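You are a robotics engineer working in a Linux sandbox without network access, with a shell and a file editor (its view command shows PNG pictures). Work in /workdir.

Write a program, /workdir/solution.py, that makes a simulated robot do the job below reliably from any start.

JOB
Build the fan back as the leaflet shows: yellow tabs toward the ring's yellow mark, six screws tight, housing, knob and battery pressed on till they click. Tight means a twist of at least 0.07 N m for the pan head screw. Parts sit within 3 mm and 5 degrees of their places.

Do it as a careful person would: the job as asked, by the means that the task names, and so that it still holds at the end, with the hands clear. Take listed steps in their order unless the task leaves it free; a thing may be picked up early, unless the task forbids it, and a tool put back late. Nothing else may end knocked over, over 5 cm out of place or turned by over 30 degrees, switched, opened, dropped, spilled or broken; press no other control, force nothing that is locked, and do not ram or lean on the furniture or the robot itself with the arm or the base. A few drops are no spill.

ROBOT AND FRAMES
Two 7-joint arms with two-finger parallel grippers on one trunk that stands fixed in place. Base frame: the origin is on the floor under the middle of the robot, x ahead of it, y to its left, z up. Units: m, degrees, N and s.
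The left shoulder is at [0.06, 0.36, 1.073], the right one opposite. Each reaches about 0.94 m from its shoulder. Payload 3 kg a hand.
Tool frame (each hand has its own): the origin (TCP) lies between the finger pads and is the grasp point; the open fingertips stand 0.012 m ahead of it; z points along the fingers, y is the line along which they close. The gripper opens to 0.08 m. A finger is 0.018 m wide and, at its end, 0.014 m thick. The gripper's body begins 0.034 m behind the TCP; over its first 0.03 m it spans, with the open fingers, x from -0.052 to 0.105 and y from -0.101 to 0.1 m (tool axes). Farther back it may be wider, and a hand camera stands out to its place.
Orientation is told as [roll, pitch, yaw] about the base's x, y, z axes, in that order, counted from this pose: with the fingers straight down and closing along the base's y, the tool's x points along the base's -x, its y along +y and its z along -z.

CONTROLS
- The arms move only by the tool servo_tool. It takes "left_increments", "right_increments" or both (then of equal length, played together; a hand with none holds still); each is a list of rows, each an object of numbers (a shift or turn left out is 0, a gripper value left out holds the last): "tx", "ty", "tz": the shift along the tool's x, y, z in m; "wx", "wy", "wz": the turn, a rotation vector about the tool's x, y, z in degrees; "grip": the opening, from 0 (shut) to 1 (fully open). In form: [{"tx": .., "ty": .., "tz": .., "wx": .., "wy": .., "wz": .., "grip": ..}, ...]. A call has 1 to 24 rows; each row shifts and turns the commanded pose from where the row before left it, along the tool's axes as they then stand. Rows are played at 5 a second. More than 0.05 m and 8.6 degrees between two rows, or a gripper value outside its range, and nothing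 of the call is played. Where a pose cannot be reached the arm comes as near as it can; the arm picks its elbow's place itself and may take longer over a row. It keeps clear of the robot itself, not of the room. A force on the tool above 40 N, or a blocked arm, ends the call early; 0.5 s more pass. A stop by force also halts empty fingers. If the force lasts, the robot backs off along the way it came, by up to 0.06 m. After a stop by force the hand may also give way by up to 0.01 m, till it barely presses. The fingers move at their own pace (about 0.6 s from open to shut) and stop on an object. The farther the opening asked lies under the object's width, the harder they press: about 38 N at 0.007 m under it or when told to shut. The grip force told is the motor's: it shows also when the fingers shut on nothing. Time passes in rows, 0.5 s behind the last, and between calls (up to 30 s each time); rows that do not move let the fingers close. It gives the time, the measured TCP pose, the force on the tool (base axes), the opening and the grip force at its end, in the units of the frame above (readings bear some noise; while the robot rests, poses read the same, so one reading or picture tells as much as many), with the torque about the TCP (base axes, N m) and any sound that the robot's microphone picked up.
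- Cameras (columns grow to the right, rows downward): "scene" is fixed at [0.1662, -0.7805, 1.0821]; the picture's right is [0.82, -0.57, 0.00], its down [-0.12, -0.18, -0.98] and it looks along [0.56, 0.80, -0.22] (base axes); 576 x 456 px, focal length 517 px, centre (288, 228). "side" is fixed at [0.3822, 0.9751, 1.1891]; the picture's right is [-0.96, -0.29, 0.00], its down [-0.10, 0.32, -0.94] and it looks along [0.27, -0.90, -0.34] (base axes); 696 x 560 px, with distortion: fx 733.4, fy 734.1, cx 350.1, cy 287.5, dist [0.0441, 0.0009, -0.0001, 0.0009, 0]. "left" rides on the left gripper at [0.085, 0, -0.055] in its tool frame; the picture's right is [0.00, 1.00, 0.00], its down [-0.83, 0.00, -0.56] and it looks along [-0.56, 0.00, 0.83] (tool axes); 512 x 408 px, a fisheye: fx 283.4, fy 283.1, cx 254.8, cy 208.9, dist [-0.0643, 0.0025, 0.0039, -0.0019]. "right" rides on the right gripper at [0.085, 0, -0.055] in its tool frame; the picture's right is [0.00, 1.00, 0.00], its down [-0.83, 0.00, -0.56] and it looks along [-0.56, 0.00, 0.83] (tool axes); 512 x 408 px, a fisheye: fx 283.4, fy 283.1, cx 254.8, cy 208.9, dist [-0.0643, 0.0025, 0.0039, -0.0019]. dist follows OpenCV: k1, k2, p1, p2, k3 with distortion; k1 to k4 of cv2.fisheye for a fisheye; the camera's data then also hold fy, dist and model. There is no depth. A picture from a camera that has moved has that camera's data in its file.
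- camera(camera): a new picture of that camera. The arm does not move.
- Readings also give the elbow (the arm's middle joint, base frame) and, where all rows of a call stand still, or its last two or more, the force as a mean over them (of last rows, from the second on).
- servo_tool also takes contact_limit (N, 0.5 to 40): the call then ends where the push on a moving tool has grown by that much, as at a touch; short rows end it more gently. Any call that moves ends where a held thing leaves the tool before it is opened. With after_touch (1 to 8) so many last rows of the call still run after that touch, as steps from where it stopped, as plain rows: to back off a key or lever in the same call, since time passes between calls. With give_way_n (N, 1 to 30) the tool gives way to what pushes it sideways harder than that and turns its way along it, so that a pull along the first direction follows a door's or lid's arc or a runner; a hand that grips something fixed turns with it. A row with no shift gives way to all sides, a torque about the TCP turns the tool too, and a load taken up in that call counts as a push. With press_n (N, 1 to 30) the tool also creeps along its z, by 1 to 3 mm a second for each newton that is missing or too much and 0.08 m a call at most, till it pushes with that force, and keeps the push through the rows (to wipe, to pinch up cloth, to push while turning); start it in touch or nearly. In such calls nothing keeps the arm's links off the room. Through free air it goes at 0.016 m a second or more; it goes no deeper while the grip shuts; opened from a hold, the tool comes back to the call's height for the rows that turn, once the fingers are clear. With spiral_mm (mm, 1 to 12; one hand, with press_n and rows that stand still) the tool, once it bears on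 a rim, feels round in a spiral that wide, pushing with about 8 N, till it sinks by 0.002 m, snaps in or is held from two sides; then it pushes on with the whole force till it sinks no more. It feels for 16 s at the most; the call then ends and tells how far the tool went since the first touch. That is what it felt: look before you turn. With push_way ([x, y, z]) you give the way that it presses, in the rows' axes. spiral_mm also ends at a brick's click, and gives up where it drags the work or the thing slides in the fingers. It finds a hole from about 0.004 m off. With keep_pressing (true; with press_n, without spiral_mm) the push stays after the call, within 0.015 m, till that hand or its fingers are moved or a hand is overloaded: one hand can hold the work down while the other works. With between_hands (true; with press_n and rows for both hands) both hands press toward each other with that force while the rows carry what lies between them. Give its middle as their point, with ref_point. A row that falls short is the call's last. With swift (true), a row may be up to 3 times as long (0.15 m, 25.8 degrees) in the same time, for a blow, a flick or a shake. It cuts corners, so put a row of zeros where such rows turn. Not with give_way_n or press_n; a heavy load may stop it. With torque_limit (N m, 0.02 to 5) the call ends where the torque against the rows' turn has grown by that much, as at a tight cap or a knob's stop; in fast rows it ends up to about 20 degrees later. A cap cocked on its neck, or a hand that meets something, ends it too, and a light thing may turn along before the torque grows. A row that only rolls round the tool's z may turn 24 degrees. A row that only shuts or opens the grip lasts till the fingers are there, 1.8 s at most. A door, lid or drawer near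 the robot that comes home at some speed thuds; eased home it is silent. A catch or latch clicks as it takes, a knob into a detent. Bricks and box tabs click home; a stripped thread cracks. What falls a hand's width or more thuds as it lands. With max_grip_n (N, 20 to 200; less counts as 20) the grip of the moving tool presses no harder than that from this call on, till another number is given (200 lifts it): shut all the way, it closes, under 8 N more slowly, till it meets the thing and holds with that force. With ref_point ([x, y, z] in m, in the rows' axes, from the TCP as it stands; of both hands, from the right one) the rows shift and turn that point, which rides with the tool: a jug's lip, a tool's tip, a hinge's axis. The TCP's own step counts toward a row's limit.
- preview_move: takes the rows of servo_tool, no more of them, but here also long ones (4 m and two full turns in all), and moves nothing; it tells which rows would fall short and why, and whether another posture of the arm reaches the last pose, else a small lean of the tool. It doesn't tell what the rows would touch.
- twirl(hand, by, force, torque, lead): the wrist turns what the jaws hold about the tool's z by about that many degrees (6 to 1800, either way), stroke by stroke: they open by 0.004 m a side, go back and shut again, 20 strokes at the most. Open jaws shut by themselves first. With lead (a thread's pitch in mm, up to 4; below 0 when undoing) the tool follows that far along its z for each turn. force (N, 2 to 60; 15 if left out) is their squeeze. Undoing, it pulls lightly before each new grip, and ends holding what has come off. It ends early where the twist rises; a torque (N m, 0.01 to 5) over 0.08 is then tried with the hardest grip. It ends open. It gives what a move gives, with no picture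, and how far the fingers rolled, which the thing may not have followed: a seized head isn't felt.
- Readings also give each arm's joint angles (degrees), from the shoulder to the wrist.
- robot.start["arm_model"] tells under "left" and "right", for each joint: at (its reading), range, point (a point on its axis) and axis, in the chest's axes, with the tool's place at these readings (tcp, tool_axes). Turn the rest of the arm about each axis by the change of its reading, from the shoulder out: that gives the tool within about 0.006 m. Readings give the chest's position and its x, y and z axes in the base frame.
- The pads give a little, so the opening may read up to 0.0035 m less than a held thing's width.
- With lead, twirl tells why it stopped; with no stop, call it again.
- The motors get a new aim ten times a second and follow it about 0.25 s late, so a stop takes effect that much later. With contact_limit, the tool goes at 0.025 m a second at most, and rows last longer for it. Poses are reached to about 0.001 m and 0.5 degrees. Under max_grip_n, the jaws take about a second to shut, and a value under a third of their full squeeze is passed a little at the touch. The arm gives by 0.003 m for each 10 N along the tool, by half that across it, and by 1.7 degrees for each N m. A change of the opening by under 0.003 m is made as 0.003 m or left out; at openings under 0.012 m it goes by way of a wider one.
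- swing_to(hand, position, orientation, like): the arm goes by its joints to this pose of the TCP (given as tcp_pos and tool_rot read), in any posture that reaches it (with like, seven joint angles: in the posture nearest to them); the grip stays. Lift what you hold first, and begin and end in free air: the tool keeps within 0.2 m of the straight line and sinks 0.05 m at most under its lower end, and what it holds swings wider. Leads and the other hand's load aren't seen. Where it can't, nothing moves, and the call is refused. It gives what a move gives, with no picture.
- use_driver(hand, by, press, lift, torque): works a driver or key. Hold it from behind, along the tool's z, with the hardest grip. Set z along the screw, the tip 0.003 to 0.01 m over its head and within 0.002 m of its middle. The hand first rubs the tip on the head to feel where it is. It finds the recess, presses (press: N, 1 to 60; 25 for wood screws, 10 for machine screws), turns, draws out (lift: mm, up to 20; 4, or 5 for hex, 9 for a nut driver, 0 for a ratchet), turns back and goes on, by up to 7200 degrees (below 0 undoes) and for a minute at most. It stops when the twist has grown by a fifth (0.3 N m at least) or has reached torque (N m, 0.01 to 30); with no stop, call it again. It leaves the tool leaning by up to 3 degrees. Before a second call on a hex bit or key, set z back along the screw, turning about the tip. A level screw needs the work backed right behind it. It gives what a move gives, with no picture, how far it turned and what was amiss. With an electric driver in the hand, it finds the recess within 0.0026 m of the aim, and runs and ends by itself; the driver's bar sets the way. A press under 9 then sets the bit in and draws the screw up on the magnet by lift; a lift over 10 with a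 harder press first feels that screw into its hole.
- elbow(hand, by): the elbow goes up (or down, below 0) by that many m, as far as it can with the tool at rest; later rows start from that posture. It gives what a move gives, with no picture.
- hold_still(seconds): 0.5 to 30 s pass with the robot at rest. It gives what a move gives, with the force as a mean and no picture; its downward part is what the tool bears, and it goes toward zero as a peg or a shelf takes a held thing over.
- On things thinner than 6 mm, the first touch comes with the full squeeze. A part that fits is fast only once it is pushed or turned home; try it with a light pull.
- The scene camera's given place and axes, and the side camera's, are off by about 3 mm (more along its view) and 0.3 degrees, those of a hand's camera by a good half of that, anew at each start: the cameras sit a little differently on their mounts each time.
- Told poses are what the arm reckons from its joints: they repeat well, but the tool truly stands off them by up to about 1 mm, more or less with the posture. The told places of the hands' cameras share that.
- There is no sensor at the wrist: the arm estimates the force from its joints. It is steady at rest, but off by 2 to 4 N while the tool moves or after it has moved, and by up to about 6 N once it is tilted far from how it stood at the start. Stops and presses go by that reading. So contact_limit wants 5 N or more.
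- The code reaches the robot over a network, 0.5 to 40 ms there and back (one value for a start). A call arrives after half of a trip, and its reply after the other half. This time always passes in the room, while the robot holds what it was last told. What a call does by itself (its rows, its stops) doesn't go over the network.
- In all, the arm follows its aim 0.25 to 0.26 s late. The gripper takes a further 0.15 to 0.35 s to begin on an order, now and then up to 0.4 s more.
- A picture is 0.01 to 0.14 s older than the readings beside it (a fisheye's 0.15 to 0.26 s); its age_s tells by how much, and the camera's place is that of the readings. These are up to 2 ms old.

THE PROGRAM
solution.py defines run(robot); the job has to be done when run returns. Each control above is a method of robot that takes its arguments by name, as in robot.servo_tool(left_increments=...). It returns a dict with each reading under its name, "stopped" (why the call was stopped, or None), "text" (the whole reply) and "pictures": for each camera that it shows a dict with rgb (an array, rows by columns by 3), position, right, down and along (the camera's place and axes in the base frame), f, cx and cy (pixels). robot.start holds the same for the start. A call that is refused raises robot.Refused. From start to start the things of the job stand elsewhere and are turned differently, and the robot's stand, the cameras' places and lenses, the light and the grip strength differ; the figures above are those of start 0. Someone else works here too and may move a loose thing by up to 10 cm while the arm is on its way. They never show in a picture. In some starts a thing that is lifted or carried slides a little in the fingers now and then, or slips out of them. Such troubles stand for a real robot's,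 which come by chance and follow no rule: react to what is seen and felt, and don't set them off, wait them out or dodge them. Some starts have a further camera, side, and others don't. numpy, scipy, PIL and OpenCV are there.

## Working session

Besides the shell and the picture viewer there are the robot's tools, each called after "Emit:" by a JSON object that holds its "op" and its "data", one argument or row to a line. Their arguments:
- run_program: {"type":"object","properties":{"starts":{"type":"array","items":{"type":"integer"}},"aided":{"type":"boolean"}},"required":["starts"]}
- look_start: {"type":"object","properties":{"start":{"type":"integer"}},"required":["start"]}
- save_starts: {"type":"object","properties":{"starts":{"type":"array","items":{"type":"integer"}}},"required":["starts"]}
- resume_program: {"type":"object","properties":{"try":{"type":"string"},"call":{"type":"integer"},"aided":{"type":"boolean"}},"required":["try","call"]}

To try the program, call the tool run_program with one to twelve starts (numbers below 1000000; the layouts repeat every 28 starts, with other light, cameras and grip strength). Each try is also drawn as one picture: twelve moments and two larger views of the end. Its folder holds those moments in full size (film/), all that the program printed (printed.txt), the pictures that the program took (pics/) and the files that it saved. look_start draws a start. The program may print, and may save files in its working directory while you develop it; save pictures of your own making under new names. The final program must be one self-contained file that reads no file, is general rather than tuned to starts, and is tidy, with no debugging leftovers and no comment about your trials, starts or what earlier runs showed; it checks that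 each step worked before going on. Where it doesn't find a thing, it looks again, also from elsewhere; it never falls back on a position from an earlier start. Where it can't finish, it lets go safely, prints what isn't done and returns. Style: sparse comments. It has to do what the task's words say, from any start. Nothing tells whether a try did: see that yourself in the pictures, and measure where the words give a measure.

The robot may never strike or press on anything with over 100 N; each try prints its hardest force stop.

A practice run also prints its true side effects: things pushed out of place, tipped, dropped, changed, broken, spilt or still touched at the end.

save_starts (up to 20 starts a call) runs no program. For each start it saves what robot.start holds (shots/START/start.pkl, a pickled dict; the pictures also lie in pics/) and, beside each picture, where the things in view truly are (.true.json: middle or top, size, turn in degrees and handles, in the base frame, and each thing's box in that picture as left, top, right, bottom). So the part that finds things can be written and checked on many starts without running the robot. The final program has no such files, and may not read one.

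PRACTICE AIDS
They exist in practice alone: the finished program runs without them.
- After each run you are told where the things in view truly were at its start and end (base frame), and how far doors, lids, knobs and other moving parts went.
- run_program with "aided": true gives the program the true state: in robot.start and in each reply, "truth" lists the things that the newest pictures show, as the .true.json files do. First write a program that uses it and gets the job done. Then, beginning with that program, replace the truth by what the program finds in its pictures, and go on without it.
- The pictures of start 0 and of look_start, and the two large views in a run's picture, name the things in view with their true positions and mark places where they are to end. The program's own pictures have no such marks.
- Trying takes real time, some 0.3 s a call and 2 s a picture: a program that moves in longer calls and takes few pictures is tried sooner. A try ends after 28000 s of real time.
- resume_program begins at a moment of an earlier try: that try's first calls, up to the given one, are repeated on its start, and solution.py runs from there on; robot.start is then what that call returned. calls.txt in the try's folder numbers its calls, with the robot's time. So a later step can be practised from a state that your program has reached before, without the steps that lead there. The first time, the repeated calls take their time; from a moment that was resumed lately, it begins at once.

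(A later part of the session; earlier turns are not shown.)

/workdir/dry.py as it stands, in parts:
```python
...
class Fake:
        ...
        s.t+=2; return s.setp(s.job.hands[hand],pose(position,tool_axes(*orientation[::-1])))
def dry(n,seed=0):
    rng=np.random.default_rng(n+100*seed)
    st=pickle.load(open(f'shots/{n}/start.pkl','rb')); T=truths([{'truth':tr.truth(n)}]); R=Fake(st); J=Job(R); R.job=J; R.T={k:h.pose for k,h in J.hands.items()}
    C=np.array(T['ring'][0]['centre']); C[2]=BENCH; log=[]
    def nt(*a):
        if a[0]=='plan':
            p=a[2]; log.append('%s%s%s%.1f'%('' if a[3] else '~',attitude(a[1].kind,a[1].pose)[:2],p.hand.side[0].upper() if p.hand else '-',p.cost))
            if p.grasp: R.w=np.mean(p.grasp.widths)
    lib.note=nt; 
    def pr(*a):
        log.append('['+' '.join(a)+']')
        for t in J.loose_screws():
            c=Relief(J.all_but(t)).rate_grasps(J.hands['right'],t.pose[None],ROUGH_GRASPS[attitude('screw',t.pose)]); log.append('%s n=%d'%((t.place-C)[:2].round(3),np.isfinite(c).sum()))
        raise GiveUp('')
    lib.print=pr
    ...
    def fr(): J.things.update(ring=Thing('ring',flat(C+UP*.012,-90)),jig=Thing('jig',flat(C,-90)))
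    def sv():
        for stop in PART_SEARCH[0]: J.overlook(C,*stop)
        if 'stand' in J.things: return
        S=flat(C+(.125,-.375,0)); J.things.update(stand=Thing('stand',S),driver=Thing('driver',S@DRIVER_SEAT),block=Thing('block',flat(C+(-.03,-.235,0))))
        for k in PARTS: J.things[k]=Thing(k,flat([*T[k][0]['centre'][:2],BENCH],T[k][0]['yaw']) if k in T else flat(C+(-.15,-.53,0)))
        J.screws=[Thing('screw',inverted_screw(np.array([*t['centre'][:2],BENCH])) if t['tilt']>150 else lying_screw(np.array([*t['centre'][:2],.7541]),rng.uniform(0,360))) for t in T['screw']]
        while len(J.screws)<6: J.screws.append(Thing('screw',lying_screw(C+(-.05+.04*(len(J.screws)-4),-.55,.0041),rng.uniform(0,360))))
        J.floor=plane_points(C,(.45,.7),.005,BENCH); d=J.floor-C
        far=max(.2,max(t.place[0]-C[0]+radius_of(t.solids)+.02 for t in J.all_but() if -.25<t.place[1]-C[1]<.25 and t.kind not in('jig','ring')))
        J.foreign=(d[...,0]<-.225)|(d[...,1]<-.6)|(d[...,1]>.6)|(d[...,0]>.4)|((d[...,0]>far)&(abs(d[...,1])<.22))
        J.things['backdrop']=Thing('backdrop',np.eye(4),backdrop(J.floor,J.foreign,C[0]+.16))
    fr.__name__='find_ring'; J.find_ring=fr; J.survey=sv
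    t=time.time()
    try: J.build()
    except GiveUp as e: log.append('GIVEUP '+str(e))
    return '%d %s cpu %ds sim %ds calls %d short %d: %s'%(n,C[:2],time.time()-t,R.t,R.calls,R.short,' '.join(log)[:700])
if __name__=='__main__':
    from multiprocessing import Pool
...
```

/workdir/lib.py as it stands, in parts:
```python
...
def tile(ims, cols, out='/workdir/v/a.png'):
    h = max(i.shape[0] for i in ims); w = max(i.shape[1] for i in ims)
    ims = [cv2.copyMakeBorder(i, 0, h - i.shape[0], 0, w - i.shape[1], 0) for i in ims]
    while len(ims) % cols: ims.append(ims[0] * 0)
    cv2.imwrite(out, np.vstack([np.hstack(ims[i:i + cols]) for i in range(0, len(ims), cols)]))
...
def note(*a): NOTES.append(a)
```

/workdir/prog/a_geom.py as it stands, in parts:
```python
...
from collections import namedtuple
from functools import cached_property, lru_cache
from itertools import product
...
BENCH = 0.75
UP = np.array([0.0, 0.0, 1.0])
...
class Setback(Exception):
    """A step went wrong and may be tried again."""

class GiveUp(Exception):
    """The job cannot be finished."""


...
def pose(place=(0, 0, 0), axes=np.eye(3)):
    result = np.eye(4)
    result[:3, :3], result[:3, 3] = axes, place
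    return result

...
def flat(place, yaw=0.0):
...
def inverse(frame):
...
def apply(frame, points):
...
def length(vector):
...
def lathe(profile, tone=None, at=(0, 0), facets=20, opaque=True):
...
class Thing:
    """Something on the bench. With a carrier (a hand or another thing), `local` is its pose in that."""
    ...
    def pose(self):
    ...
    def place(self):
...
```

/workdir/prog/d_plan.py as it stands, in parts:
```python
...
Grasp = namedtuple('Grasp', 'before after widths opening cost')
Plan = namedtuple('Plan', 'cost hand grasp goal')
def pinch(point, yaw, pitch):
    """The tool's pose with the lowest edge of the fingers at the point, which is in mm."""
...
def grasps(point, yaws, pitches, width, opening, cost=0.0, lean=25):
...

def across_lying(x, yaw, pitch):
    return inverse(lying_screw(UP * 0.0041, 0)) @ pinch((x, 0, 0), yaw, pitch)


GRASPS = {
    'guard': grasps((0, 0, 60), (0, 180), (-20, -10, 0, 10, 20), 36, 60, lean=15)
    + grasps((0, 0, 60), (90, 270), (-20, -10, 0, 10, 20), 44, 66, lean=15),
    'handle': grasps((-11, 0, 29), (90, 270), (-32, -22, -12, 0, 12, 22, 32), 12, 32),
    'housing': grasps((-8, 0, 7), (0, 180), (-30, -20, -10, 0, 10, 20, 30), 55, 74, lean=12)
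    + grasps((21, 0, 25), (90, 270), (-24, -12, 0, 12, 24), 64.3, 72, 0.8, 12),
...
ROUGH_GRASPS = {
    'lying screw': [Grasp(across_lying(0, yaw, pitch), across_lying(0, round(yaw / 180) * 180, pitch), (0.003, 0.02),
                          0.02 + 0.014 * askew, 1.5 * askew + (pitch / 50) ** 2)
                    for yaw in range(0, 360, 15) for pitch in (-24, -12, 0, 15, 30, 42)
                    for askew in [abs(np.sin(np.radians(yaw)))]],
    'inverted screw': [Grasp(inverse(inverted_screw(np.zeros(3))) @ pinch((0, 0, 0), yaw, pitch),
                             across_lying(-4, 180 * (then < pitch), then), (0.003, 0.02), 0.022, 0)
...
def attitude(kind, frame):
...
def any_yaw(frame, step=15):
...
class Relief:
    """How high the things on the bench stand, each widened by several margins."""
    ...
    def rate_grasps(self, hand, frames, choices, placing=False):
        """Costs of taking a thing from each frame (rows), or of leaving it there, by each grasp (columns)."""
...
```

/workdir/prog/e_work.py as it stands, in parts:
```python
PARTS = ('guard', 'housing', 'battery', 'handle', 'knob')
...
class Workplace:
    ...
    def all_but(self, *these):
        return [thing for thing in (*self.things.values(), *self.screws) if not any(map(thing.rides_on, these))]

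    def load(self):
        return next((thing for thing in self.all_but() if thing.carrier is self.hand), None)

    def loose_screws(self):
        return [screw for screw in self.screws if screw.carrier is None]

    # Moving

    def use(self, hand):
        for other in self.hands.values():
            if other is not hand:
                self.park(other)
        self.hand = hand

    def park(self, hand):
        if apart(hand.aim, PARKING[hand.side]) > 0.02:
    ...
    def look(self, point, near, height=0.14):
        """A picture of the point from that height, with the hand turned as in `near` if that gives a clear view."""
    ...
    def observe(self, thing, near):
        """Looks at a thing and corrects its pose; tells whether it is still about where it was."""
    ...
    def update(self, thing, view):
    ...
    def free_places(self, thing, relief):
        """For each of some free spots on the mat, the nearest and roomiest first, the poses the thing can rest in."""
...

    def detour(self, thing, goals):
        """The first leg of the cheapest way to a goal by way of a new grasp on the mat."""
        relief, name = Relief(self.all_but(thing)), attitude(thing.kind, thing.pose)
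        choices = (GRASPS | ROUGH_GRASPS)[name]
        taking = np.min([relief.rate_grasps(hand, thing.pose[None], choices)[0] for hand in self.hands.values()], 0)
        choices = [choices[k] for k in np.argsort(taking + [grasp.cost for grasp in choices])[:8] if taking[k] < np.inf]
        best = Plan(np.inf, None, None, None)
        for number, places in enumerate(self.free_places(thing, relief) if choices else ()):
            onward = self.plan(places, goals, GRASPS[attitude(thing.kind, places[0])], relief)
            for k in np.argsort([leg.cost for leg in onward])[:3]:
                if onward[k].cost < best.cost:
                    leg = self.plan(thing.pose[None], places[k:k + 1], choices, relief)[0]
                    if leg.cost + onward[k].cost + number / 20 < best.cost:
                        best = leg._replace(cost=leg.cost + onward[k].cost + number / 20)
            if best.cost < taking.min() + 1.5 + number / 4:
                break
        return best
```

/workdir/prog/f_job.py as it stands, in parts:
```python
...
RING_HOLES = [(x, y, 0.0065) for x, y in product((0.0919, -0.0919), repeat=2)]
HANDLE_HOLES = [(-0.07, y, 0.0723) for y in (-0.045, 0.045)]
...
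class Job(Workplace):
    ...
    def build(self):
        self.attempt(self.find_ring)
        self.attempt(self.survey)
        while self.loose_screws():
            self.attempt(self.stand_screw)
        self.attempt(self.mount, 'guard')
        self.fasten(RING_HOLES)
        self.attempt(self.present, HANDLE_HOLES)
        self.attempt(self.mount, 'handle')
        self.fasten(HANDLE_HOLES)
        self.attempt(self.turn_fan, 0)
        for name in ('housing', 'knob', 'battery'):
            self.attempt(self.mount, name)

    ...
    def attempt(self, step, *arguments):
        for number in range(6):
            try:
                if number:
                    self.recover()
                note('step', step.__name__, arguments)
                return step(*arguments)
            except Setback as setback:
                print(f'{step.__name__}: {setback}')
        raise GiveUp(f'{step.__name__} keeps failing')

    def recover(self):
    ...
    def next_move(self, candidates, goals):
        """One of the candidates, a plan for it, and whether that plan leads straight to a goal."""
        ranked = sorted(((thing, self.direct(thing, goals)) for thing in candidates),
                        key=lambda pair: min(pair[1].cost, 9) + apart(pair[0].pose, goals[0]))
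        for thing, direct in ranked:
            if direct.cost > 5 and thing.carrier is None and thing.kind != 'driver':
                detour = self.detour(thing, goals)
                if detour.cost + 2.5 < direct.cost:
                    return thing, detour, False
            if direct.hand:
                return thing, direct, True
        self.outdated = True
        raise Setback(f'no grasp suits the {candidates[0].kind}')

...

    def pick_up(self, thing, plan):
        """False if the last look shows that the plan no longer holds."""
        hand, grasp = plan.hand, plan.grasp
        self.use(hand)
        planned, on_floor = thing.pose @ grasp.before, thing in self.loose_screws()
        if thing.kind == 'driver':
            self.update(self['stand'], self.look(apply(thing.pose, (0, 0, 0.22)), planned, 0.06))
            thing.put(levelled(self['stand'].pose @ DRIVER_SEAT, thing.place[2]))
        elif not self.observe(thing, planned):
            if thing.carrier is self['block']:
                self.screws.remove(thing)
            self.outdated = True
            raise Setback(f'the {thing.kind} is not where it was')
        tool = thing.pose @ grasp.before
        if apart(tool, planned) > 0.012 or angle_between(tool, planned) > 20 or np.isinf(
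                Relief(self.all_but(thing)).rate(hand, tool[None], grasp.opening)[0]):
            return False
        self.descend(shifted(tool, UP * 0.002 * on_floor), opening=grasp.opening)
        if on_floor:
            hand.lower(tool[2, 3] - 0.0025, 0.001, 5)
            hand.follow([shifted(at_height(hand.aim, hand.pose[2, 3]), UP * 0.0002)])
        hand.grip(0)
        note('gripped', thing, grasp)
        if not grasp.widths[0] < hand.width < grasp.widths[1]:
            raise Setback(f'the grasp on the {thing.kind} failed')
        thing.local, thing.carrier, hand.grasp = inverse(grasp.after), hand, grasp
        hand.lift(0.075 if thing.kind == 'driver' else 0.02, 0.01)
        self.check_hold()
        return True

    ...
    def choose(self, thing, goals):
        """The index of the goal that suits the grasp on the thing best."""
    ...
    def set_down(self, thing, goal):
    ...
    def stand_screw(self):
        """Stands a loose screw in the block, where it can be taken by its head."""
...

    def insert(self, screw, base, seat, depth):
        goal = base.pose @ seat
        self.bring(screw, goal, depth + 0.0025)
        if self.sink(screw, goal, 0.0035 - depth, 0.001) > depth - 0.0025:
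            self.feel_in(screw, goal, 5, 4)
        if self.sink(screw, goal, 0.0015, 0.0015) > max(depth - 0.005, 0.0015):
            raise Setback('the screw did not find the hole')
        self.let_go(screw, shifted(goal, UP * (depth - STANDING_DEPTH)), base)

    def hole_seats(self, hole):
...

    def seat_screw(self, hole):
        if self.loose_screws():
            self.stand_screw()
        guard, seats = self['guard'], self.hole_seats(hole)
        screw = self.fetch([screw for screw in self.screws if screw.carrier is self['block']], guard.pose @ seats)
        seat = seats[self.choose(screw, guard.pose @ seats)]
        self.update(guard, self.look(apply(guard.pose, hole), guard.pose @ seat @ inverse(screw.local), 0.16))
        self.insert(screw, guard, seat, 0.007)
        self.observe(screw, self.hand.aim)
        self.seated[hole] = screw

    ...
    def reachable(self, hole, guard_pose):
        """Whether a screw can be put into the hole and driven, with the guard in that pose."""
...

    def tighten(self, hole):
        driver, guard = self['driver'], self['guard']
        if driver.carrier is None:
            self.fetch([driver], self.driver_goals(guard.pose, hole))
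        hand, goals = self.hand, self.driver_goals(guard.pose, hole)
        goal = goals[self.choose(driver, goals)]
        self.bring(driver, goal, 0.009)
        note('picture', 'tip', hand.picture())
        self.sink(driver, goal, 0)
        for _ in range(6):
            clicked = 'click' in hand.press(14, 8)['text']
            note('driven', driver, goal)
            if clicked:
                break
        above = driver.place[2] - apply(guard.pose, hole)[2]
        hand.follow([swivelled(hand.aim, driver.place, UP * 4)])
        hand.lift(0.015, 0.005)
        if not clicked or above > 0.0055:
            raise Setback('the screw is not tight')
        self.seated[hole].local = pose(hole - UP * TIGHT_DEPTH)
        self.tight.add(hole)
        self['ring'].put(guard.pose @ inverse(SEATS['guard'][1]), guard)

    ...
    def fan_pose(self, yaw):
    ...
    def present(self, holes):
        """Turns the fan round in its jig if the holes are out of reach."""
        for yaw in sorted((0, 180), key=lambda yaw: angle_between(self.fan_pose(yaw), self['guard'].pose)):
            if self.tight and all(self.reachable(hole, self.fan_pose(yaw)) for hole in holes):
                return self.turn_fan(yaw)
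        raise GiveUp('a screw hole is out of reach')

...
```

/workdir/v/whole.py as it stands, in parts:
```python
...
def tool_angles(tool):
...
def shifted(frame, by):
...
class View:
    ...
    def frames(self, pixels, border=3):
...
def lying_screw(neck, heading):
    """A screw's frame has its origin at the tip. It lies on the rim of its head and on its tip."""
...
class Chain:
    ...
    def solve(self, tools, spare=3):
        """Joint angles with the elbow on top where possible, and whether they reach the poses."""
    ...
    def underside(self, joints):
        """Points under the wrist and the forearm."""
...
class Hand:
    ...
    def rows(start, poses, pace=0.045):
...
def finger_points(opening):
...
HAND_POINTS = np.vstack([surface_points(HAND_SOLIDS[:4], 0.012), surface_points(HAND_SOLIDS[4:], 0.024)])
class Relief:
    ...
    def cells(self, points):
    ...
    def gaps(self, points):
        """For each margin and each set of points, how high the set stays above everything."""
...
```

```bash
cd /workdir
python - <<'E'
s=open('prog/d_plan.py').read()
s=s.replace('''def across_lying(x, yaw, pitch):
    return inverse(lying_screw(UP * 0.0041, 0)) @ pinch((x, 0, 0), yaw, pitch)
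''','''def across_lying(x, yaw, pitch, aside=0):
    return inverse(lying_screw(UP * 0.0041, 0)) @ pinch(apply(flat((x, 0, 0), yaw), (aside, 0, 0)), yaw, pitch)
''')
a=s.index("    'lying screw': [Grasp(across_lying(0"); b=s.index("    'inverted screw': [Grasp(")
s=s[:a]+'''    'lying screw': [Grasp(across_lying(5 * askew ** 2 - 2, yaw, pitch, aside), across_lying(-2, round(yaw / 180) * 180, pitch),
                          (0.003, 0.02), 0.018 + 0.012 * askew, 1.5 * askew + (pitch / 50) ** 2 + abs(aside) / 5)
                    for yaw in range(0, 360, 15) for askew in [round(abs(np.sin(np.radians(yaw))), 2)]
                    for pitch in (-24, -12, 0, 15, 30, 42) for aside in ((0, -6, 6) if abs(pitch) < 20 else (0,))],
'''+s[b:]
s=s.replace("""    'handle': grasps((-11, 0, 29), (90, 270), (-32, -22, -12, 0, 12, 22, 32), 12, 32),
""","""    'handle': [grasp for y in (0, -20, 20) for grasp in grasps(
        (-11, y, 31), (90, 270), (-32, -22, -12, 0, 12, 22, 32, 42), 12, 32, abs(y) / 20)],
""")
open('prog/d_plan.py','w').write(s)

s=open('prog/e_work.py').read()
a=s.index("    def detour(")
s=s[:a]+'''    def taking(self, kind, frames, relief):
        """The grasps by which a thing can be shifted, and what each costs in each of the frames."""
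        choices = (GRASPS | ROUGH_GRASPS)[attitude(kind, frames[0])]
        costs = np.min([relief.rate_grasps(hand, frames, choices) for hand in self.hands.values()], 0)
        return choices, costs + [grasp.cost for grasp in choices]

    def difficulty(self, thing, others):
        return self.taking(thing.kind, thing.pose[None], Relief(others))[1].min()

    def detour(self, thing, goals=None, later=()):
        """A plan to lay the thing where it can be taken again, for one of the goals and with the later things there."""
        now, then = Relief(self.all_but(thing)), Relief([*self.all_but(thing), *later])
        choices, (costs,) = self.taking(thing.kind, thing.pose[None], now)
        choices = [choices[k] for k in np.argsort(costs)[:8] if costs[k] < np.inf]
        best = Plan(np.inf, None, None, None)
        for number, places in enumerate(self.free_places(thing, then) if choices else ()):
            if goals is None:
                onward = self.taking(thing.kind, places, then)[1].min(1)
            else:
                onward = [leg.cost for leg in self.plan(places, goals, GRASPS[attitude(thing.kind, places[0])], then)]
            for k in np.argsort(onward)[:3]:
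                if onward[k] < best.cost:
                    leg = self.plan(thing.pose[None], places[k:k + 1], choices, now)[0]
                    if leg.cost + onward[k] + number / 20 < best.cost:
                        best = leg._replace(cost=leg.cost + onward[k] + number / 20)
            if best.cost < costs.min() + 1.5 + number / 4:
                break
        return best
'''
s=s.replace('''    # Moving
''','''    def loose_parts(self):
        return [self[name] for name in PARTS if self[name].carrier is None]

    # Moving
''')
open('prog/e_work.py','w').write(s)

s=open('prog/f_job.py').read()
a=s.index("        self.outdated = True\n        raise Setback(f'no grasp suits"); b=s.index("    def pick_up(")
s=s[:a]+'''        for thing in candidates:
            hemmed_in = self.difficulty(thing, self.all_but(thing))
            for part in self.loose_parts():
                if self.difficulty(thing, self.all_but(thing, part)) < hemmed_in - 2:
                    room = Thing('room', pose((*thing.place[:2], BENCH)), [lathe([(0, 110), (20, 110)])])
                    detour = self.detour(part, later=[room, Thing('guard', self.fan_pose(0))])
                    if detour.hand:
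                        return part, detour, False
        return None

    def fetch(self, candidates, goals):
        """Takes one of the candidates in a grasp that suits a goal, shifting things on the mat first if need be."""
        for _ in range(8):
            move = self.next_move(candidates, goals)
            if move is None:
                raise NoGrasp(f'no grasp suits the {candidates[0].kind}')
            thing, plan, straight = move
            note('plan', thing, plan, straight)
            if self.pick_up(thing, plan):
                if straight:
                    return thing
                self.set_down(thing, plan.goal)
        raise Setback(f'the {candidates[0].kind} never came to lie well')

    def clear_jig(self):
        """Moves away what would be hard to take with the guard on the ring."""
        guard = Thing('guard', self.fan_pose(0))
        for thing in self.loose_parts()[1:] + self.loose_screws():
            others = self.all_but(thing)
            if self.difficulty(thing, [*others, guard]) > self.difficulty(thing, others) + 2.5:
                plan = self.detour(thing, later=[guard])
                note('plan', thing, plan, False)
                if plan.hand:
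                    if not self.pick_up(thing, plan):
                        raise Setback(f'the {thing.kind} has moved')
                    self.set_down(thing, plan.goal)

'''+s[b:]
s=s.replace("""        while self.loose_screws():
            self.attempt(self.stand_screw)
""","""        for _ in self.screws:
            self.attempt(self.stand_screw_ahead)
        self.attempt(self.clear_jig)
""")
s=s.replace("""                print(f'{step.__name__}: {setback}')
""","""                print(f'{step.__name__}: {setback}')
                self.outdated |= isinstance(setback, NoGrasp)
""")
s=s.replace("""    def insert(self,""","""    def stand_screw_ahead(self):
        with suppress(NoGrasp):
            if self.loose_screws():
                self.stand_screw()

    def insert(self,""")
a=s.index("    def seat_screw("); b=s.index("    def tighten(")
s=s[:a]+'''    def seat_screw(self, hole, via):
        """Puts a screw into the hole. If it is far from the block, the hands pass it on in the hole `via`."""
        guard, seats = self['guard'], self.hole_seats(hole)
        if via and via not in self.seated:
            self.seat_screw(via, None)
        elif not via and not self.ready_screws():
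            self.stand_screw()
        screw = self.fetch([self.seated[via]] if via else self.ready_screws(), guard.pose @ seats)
        seat = seats[self.choose(screw, guard.pose @ seats)]
        self.update(guard, self.look(apply(guard.pose, hole), guard.pose @ seat @ inverse(screw.local), 0.16))
        self.insert(screw, guard, seat, 0.007)
        self.observe(screw, self.hand.aim)

    def ready_screws(self):
        return [screw for screw in self.screws if screw.carrier is self['block']]

    @property
    def seated(self):
        return {hole: screw for hole in RING_HOLES + HANDLE_HOLES for screw in self.screws
                if screw.carrier is self['guard'] and length(screw.local[:2, 3] - hole[:2]) < 0.01}

    def driver_goals(self, guard_pose, hole):
        return any_yaw(pose(apply(guard_pose, hole) + UP * 0.005))

    def within_reach(self, holes, guard_pose):
        """Those holes that can be served with the guard in that pose, each with the hole to pass its screw on in."""
        guard = self['guard']
        actual, guard.local = guard.local, inverse(guard.carrier.pose) @ guard_pose
        relief, guard.local = Relief(self.all_but(self['driver'], *self.screws)), actual
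        sources = np.array([self['block'].pose @ pose((0, 0, 0.012))] + [guard_pose @ pose(hole - UP * 0.008) for hole in holes])
        seating = np.array([[plan.cost for plan in self.plan(sources, guard_pose @ self.hole_seats(hole),
                                                             GRASPS['standing screw'], relief)] for hole in holes])
        seating[:, 1:] += seating[:, 0] + 1.5
        driving = [self.plan(self['driver'].pose[None], self.driver_goals(guard_pose, hole), GRASPS['driver'], relief)[0].cost
                   for hole in holes]
        note('reach', seating, driving)
        return {hole: [None, *holes][costs.argmin()] for hole, costs, cost in zip(holes, seating, driving)
                if costs.min() < 8 and cost < 4}

    def fasten(self, holes):
        while holes := [hole for hole in holes if hole not in self.tight]:
            near = self.within_reach(holes, self['guard'].pose)
            if not near:
                self.attempt(self.present, holes)
            for hole in sorted(near, key=lambda hole: near[hole] is None):
                self.attempt(self.seat_screw, hole, near[hole])
            for hole in near:
                self.attempt(self.tighten, hole)
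            self.attempt(self.return_driver)

'''+s[b:]
s=s.replace("if self.tight and all(self.reachable(hole, self.fan_pose(yaw)) for hole in holes):","if self.tight and len(self.within_reach(holes, self.fan_pose(yaw))) == len(holes):")
open('prog/f_job.py','w').write(s)
s=open('prog/a_geom.py').read()
s=s.replace('''class GiveUp''','''class NoGrasp(Setback):
    """A thing cannot be taken where it is thought to lie."""


class GiveUp''').replace("from functools","from contextlib import suppress\nfrom functools")
open('prog/a_geom.py','w').write(s)
s=open('dry.py').read()
s=s.replace("np.array([*t['centre'][:2],.7541])","np.array([*t['centre'][:2],.7541+.012*(t['centre'][2]>.762)])").replace("        raise GiveUp('')","        if 'no way' in a[0]: import traceback; tb=sys.exc_info()[2]; L=[f for f,_ in traceback.walk_tb(tb)][-1].f_locals; log.append(str([np.round(L[k],2) for k in ('a','b','first','last')]))\n        raise GiveUp('')")
open('dry.py','w').write(s)
E
export OMP_NUM_THREADS=1 OPENBLAS_NUM_THREADS=1; timeout 570 python dry.py 0 4 5 6 8 9 12 14 15 17 18 19 21 22 23 25 2>&1 | cut -c1-520
```

```text
multiprocessing.pool.RemoteTraceback: 
"""
Traceback (most recent call last):
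  File "/workdir/dry.py", line 21, in dry
    st=pickle.load(open(f'shots/{n}/start.pkl','rb')); T=truths([{'truth':tr.truth(n)}]); R=Fake(st); J=Job(R); R.job=J; R.T={k:h.pose for k,h in J.hands.items()}
                                                                                                        ~~~^^^
  File "/workdir/v/whole.py", line 1265, in __init__
    self.seated, self.tight, self.mounted = {}, set(), set()
    ^^^^^^^^^^^
AttributeError: property 'seated' of 'Job' object has no setter
"""

The above exception was the direct cause of the following exception:

Traceback (most recent call last):
  File "/workdir/dry.py", line 60, in <module>
    for r in Pool(2).imap(dry,ns): print(r,flush=True)
             ~~~~~~~~~~~~^^^^^^^^
AttributeError: property 'seated' of 'Job' object has no setter
```

```bash
cd /workdir && sed -i "s/self.seated, self.tight, self.mounted = {}, set(), set()/self.tight, self.mounted = set(), set()/" prog/f_job.py; export OMP_NUM_THREADS=1 OPENBLAS_NUM_THREADS=1; timeout 575 python dry.py 0 4 5 6 8 9 12 14 15 17 21 22 23 25 2>&1 | cut -c1-520
```

```text
0 [0.755 0.1  ] cpu 51s sim 627s calls 365 short 0: lyR0.2 lyR0.3 lyL0.6 ~lyR0.8 lyR0.0 ~lyR0.9 lyR0.5 ~lyR1.0 lyR0.5 guL0.0 stR1.6 stL5.9 drR0.6 guL0.6 stL2.0 stR3.7 drR0.0 [mount: no grasp suits the handle] GIVEUP 
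4 [0.805 0.1  ] cpu 33s sim 415s calls 244 short 0: lyR0.0 lyR1.4 lyR2.3 ~lyR2.4 lyR0.3 ~lyR0.6 lyR0.5 ~lyR1.3 lyR0.5 guL0.0 stR1.6 drR0.0 GIVEUP a screw hole is out of reach
5 [0.605 0.1  ] cpu 16s sim 158s calls 95 short 0: lyR0.0 ~lyR0.0 lyR0.0 ~lyR1.0 lyR0.0 [stand_screw_ahead: there is no way for the right arm] [-0.133 -0.326] n=177 [ 0.054 -0.174] n=21 [ 0.189 -0.123] n=6 [array([ 0.47, -0.16,  0.78]), array([ 0.59, -0.14,  0.83]), array([  0.,  45., 180.]), array([  0. , -34.1, 420. ])] GIVEUP 
6 [0.705 0.1  ] cpu 65s sim 887s calls 519 short 0: lyR0.2 ~lyR2.1 lyR0.0 ~lyR0.8 lyR0.0 ~lyR0.1 lyR0.0 ~lyR0.6 lyR0.1 ~lyR0.7 lyR0.5 guL0.0 stL2.5 stR3.4 drR0.0 guR0.0 stR2.0 stR2.9 drR0.0 haR0.8 stR0.7 stR0.7 drR0.0 guL1.0 hoR1.4 [mount: no grasp suits the knob] GIVEUP 
8 [0.455 0.05 ] cpu 39s sim 568s calls 336 short 0: lyR0.0 lyL0.8 lyR1.7 ~lyL1.9 lyL1.1 ~lyL3.0 lyL2.1 guL0.0 stL1.9 stL1.9 stL2.8 stR3.5 drR0.0 haR1.2 stR0.7 [seat_screw: no grasp suits the screw] [ 0.175 -0.249] n=0 GIVEUP 
9 [0.705 0.   ] cpu 55s sim 670s calls 381 short 0: ~lyR0.9 lyL0.7 ~lyL3.3 lyL0.0 ~lyR3.4 lyL0.8 ~lyR10.9 lyR2.4 ~lyR0.5 lyR0.5 guL0.0 stR2.5 stR2.0 stR2.9 drR0.0 guR0.0 stL4.7 drR0.6 [mount: no grasp suits the handle] [ 0.171 -0.167] n=0 GIVEUP 
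12 [0.755 0.05 ] cpu 55s sim 679s calls 399 short 0: lyR0.0 ~lyR1.5 lyR0.2 ~lyR0.0 lyR0.0 ~lyR1.7 lyR0.3 ~lyR1.0 lyR0.8 guL0.0 stR2.5 stR2.9 drR0.0 guL0.6 stR2.5 stR4.1 drR0.0 haR0.0 stR1.2 [seat_screw: no grasp suits the screw] [ 0.146 -0.216] n=0 GIVEUP 
14 [0.555 0.05 ] cpu 55s sim 850s calls 521 short 0: ~lyR1.0 lyR0.0 ~lyR3.0 lyR0.0 ~lyR0.1 lyR0.0 ~lyR1.2 lyR1.2 ~lyR1.7 lyR0.5 ~lyR4.8 lyR1.8 guL0.0 stL2.1 stL1.9 stL2.9 stR3.4 drR0.0 haR2.7 stR0.8 stR0.7 drR0.0 hoR0.8 knR1.0 baR0.2
15 [0.605 0.2  ] cpu 39s sim 509s calls 308 short 0: lyR0.2 ~lyR0.1 lyR0.1 ~lyL3.8 lyL0.8 ~lyL1.8 lyR0.9 ~lyR4.2 lyR1.4 guL0.0 stL1.9 stL2.0 stL2.8 stR4.9 drR0.0 [tighten: the driver cannot be taken to its place] [ 0.019 -0.503] n=162 GIVEUP 
17 [0.555 0.05 ] cpu 62s sim 645s calls 377 short 0: lyR0.0 ~lyR1.7 lyR0.2 ~lyR2.0 lyR0.1 ~lyR0.9 lyR0.8 ~haR0.0 guL0.0 stL1.9 stL1.9 stL2.9 stR3.4 drR0.0 haR0.0 ~lyR6.2 lyR0.8 stR0.7 [seat_screw: no grasp suits the screw] [ 0.176 -0.08 ] n=0 GIVEUP 
21 [0.605 0.1  ] cpu 13s sim 158s calls 96 short 0: lyR0.2 ~lyR0.1 lyR0.0 ~lyR0.2 lyR0.2 [stand_screw_ahead: there is no way for the right arm] [-0.15  -0.163] n=4 [ 0.067 -0.266] n=5 [ 0.156 -0.251] n=0 [array([ 0.41, -0.15,  0.78]), array([ 0.59, -0.14,  0.83]), array([  0.,  45., 180.]), array([  0. , -34.1, 420. ])] GIVEUP 
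22 [0.705 0.   ] cpu 48s sim 670s calls 393 short 0: lyR0.2 ~lyR0.2 lyR0.0 ~lyR0.7 lyR0.2 ~lyR0.2 lyR0.2 ~lyR0.9 lyR0.6 guL0.0 stR2.6 stR2.0 stR2.8 drR0.0 guR0.0 stR4.5 drR0.0 haR2.1 stR0.7 [seat_screw: no grasp suits the screw] [-0.049 -0.163] n=0 GIVEUP 
23 [0.605 0.1  ] cpu 41s sim 657s calls 396 short 0: ~lyR0.2 lyR0.0 ~lyR0.2 lyR0.0 ~lyR0.0 lyR0.0 ~lyR0.7 lyL0.7 ~haL0.0 ~lyR5.1 lyR0.8 guL0.0 stL1.1 stL1.1 stL2.8 stR3.5 drR0.0 haR0.0 stR0.7 [seat_screw: no grasp suits the screw] [ 0.173 -0.23 ] n=0 GIVEUP 
25 [0.755 0.   ] cpu 45s sim 909s calls 536 short 0: lyR0.0 ~lyR0.0 lyR0.0 ~lyR2.1 lyR0.0 ~lyR1.4 lyR0.1 ~lyR1.2 lyR0.5 ~lyR2.1 lyR1.5 guL0.0 stR1.6 stR2.9 drR0.0 guR0.0 stR1.1 stR4.5 drR0.0 haR0.0 stR1.3 stR0.7 drR0.0 guR1.5 hoR1.6 knR0.9 [mount: no grasp suits the battery] GIVEUP 
```

```bash
cd /workdir && python - <<'E'
s=open('dry.py').read()
s=s.replace("def dry(n,seed=0):","def dry(n,seed=0,only=False):").replace("    t=time.time()\n","    if only: J.overlook=lambda *a:0; fr(); sv(); return J\n    t=time.time()\n")
s=s.replace("if __name__","""def why(hand,relief,tools,opening):
    f=relief.gaps(apply(tools,finger_points(opening)))[0]>=-.0005; b=relief.gaps(apply(tools,HAND_POINTS))[0]>=.002
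    q,r=hand.chain.solve(tools); r2=hand.chain.solve(shifted(tools,UP*.06))[1]; u=relief.gaps(hand.chain.underside(q))[3]>.01
    return np.select([~r,~r2,~f,~b,~u],['.',',','f','b','u'],'#')
def table(J,thing,choices,frame=None,side='right',extra=(),without=()):
    R=Relief([*J.all_but(thing,*without),*extra]); frame=thing.pose if frame is None else frame; rows={}
    for g in choices:
        T=frame@g.before; a=tool_angles(T); rows.setdefault(round(a[1]),[]).append((round(a[2])%360,why(J.hands[side],R,T[None],g.opening)[0]))
    for p in sorted(rows): print('   %4d'%p,' '.join('%d%s'%x for x in sorted(rows[p])) if len(rows[p])<9 else ''.join(x[1] for x in sorted(rows[p])))
def draw(J):
    R=Relief(J.all_but()); C=J['jig'].place; c=R.cells(C); im=np.clip((R.layers[0][c[0]-170:c[0]+260,c[1]-400:c[1]+130]-BENCH)/.12,0,1)**.5*255
    return cv2.applyColorMap(im.astype(np.uint8)[::-1,::-1],cv2.COLORMAP_TURBO)
if __name__""")
open('dry.py','w').write(s)
E
cat > t5.py <<'E'
from dry import *
ims=[]
for n,rel in [(8,(.175,-.249)),(12,(.146,-.216)),(17,(.176,-.08)),(22,(-.049,-.163)),(23,(.173,-.23)),(9,(.171,-.167))]:
    J=dry(n,only=True); ims.append(draw(J)); s=min(J.screws,key=lambda t:length((t.place-J['jig'].place)[:2]-rel)); print(n,s.place.round(3), length((s.place-J.hand.chain.shoulder)[:2]).round(3))
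    table(J,s,ROUGH_GRASPS['lying screw'],without=[J['handle'],*J.screws])
for n,k in [(0,'handle'),(6,'knob'),(25,'battery')]:
    J=dry(n,only=True); ims.append(draw(J)); print(n,k,J[k].place.round(3),length((J[k].place-J.hand.chain.shoulder)[:2]).round(3)); table(J,J[k],GRASPS[k],without=J.screws)
tile(ims,3)
E
python t5.py
```

```text
8 [ 0.63  -0.199  0.752] 0.592
    -24 bbbbbbffffbbbbbb.,bbffff
    -12 bbbbbbbbbbbbbbbbbbbbffffffffffbbfbbbbbubbbbbbbbb,,,bbbbbbbbffffffffffbff
      0 bbbbbbbbbbbbbbbbbbbbbbffffffffbffbbbbbubbbbbbbbbbbbbbbbbbbffffffffbffbbb
     15 uuubbbbbbbbbbbbbbbbbbbbffffffffffbffbbfbbbbbbbbbbbbbbbbffffffffbffbbfbbb
     30 bbbbbbbbfffffbbbbbffffbb
     42 bbbbbbfbffff...,bfffffbb
12 [ 0.901 -0.166  0.752] 0.863
    -24 bbb....................b
    -12 ........................................................................
      0 ........................................................................
     15 ........................................................................
     30 ..........bbbbb.........
     42 ..........bbbbb.b.......
17 [ 0.731 -0.03   0.752] 0.748
    -24 bfffffffff........ffffff
    -12 bbfffffffffffffffffffffffffffffffbbf.bb.bf.ffffffff...ffffffffffffbffbbf
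      0 bbfffffffffffffffffffffffffffffffbffbbfffffffffffffffffffffffffffffffbff
     15 ..b........f.ffffffffffffffffffffbffbbfbfffffffffffffffffffffffffffff.bb
     30 .......ffffbbfff.ffff...
     42 .......ffffbbfff.ffff...
22 [ 0.656 -0.163  0.768] 0.628
    -86 180. 180. 180.
    -79 0. 0. 0.
    -75 107. 107. 107. 253. 253. 253.
    -72 55. 55. 55. 305. 305. 305.
    -71 180.
    -67 0. 0. 0.
    -66 146. 214.
    -63 33. 33. 33. 327. 327. 327.
    -61 101. 101. 101. 259. 259. 259.
    -59 180.
    -58 72. 72. 72. 288. 288. 288.
    -56 129. 160. 200. 231.
    -55 0.
    -52 23. 53. 53. 53. 307. 307. 307. 337.
    -49 145. 215.
    -46 100. 100. 100. 260. 260. 260.
    -44 ..........
    -40 64. 64. 64. 137. 223. 296. 296. 296.
    -34 51. 309.
    -32 101. 101. 101. 259. 259. 259.
    -31 119. 241.
    -29 84. 84. 84. 132. 228. 276. 276. 276.
    -26 71. 71. 71. 289. 289. 289.
    -22 58. 302.
    -18 118. 131. 229. 242.
    -17 103. 103. 103. 257. 257. 257.
    -15 87. 87. 87. 273. 273. 273.
    -12 75. 75. 75. 285. 285. 285.
     -9 63. 297.
     -7 131. 229.
     -5 120. 240.
     -3 105. 105. 105. 255. 255. 255.
      0 90. 90. 90. 270. 270. 270.
      2 78. 78. 78. 282. 282. 282.
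      4 66. 134. 226. 294.
      7 123. 237.
     11 108. 108. 108. 252. 252. 252.
     14 138. 222.
     15 93. 93. 93. 267. 267. 267.
     17 81. 81. 81. 279. 279. 279.
     18 68. 292.
     19 127. 233.
     23 145. 215.
     25 112. 112. 112. 248. 248. 248.
     29 96. 96. 96. 264. 264. 264.
     30 135. 154. 206. 225.
     31 82. 82. 82. 278. 278. 278.
     32 68. 292.
     35 166. 194.
     37 180.
     38 119. 119. 119. 241. 241. 241.
     40 146. 214.
     44 101. 101. 101. 259. 259. 259.
     45 67. 293.
     46 84. 84. 84. 276. 276. 276.
     47 161. 199.
     49 180.
     51 130. 130. 130. 230. 230. 230.
     58 108. 108. 108. 252. 252. 252.
     59 61. 299.
     60 150. 150. 150. 210. 210. 210.
     61 85. 85. 85. 275. 275. 275.
     64 180. 180. 180.
     71 45. 315.
     72 125. 125. 125. 235. 235. 235.
     75 84. 84. 84. 276. 276. 276.
     77 0.
     79 180. 180. 180.
     89 0. 0. 0.
23 [ 0.778 -0.13   0.752] 0.754
    -24 bbbbbbbbb.........bbbbbb
    -12 bbbbbbbbfbffbffbbbbbbbbbbbbbbbbbbbbb.bb.bbbbfbff...bbfbbbbbbbbbbbbbbbbbb
      0 bbbbbubbfbfffffbffbbbbbbbbbbbbbbbbbbbbbbbbbbfbfffffbffbbbbbbbbbbbbbbbbbb
     15 ........b.bfbffbffbbbbbbbbbbbbbbbbbbbbbbbbbbfbffbffbbbbbbbbbbbbbbbbbb..b
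     30 ......bbbbbbbbbbbbbbb...
     42 ......bbbbbbbbb.bbff....
9 [ 0.876 -0.167  0.752] 0.839
    -24 ffff.................bbb
    -12 ..f..f..................................................................
      0 ........................................................................
     15 ..............................#..#.f.ff.ff..f...........................
     30 .........###fff.f.......
     42 .........bbbff..f.......
0 handle [ 0.865 -0.112  0.75 ] 0.842
    -32 69b 69b 69b 249. 249. 249.
    -22 69. 69b 69b 249. 249. 249.
    -12 69. 69. 69b 249. 249. 249.
      0 69. 69. 69. 249. 249. 249.
     12 69. 69. 69. 249. 249. 249b
     22 69. 69. 69. 249. 249b 249b
     32 69. 69. 69. 249b 249b 249b
     42 69. 69. 69. 249b 249b 249b
6 knob [ 0.783 -0.248  0.75 ] 0.732
    -30 fffffffff........fffffff
    -20 fffffffffff...f..fffffff
    -10 ffffffffffffffffffffffff
      0 ffffffffffffffffffffffff
     10 fffffffffffffff.ffffffff
     20 ..fffffffffffff.fffffff.
     30 ....fffffffffff.fffff...
     40 .....ffffffffff.ffff....
25 battery [ 0.9   -0.226  0.75 ] 0.851
    -30 72. 162. 252. 342f
    -20 72. 162. 252. 342f
    -10 72. 162. 252. 342.
      0 72. 162. 252. 342.
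     10 72. 162. 252. 342.
     20 72. 162f 252. 342.
     30 72. 162f 252. 342.
     40 72. 162f 252. 342.
```

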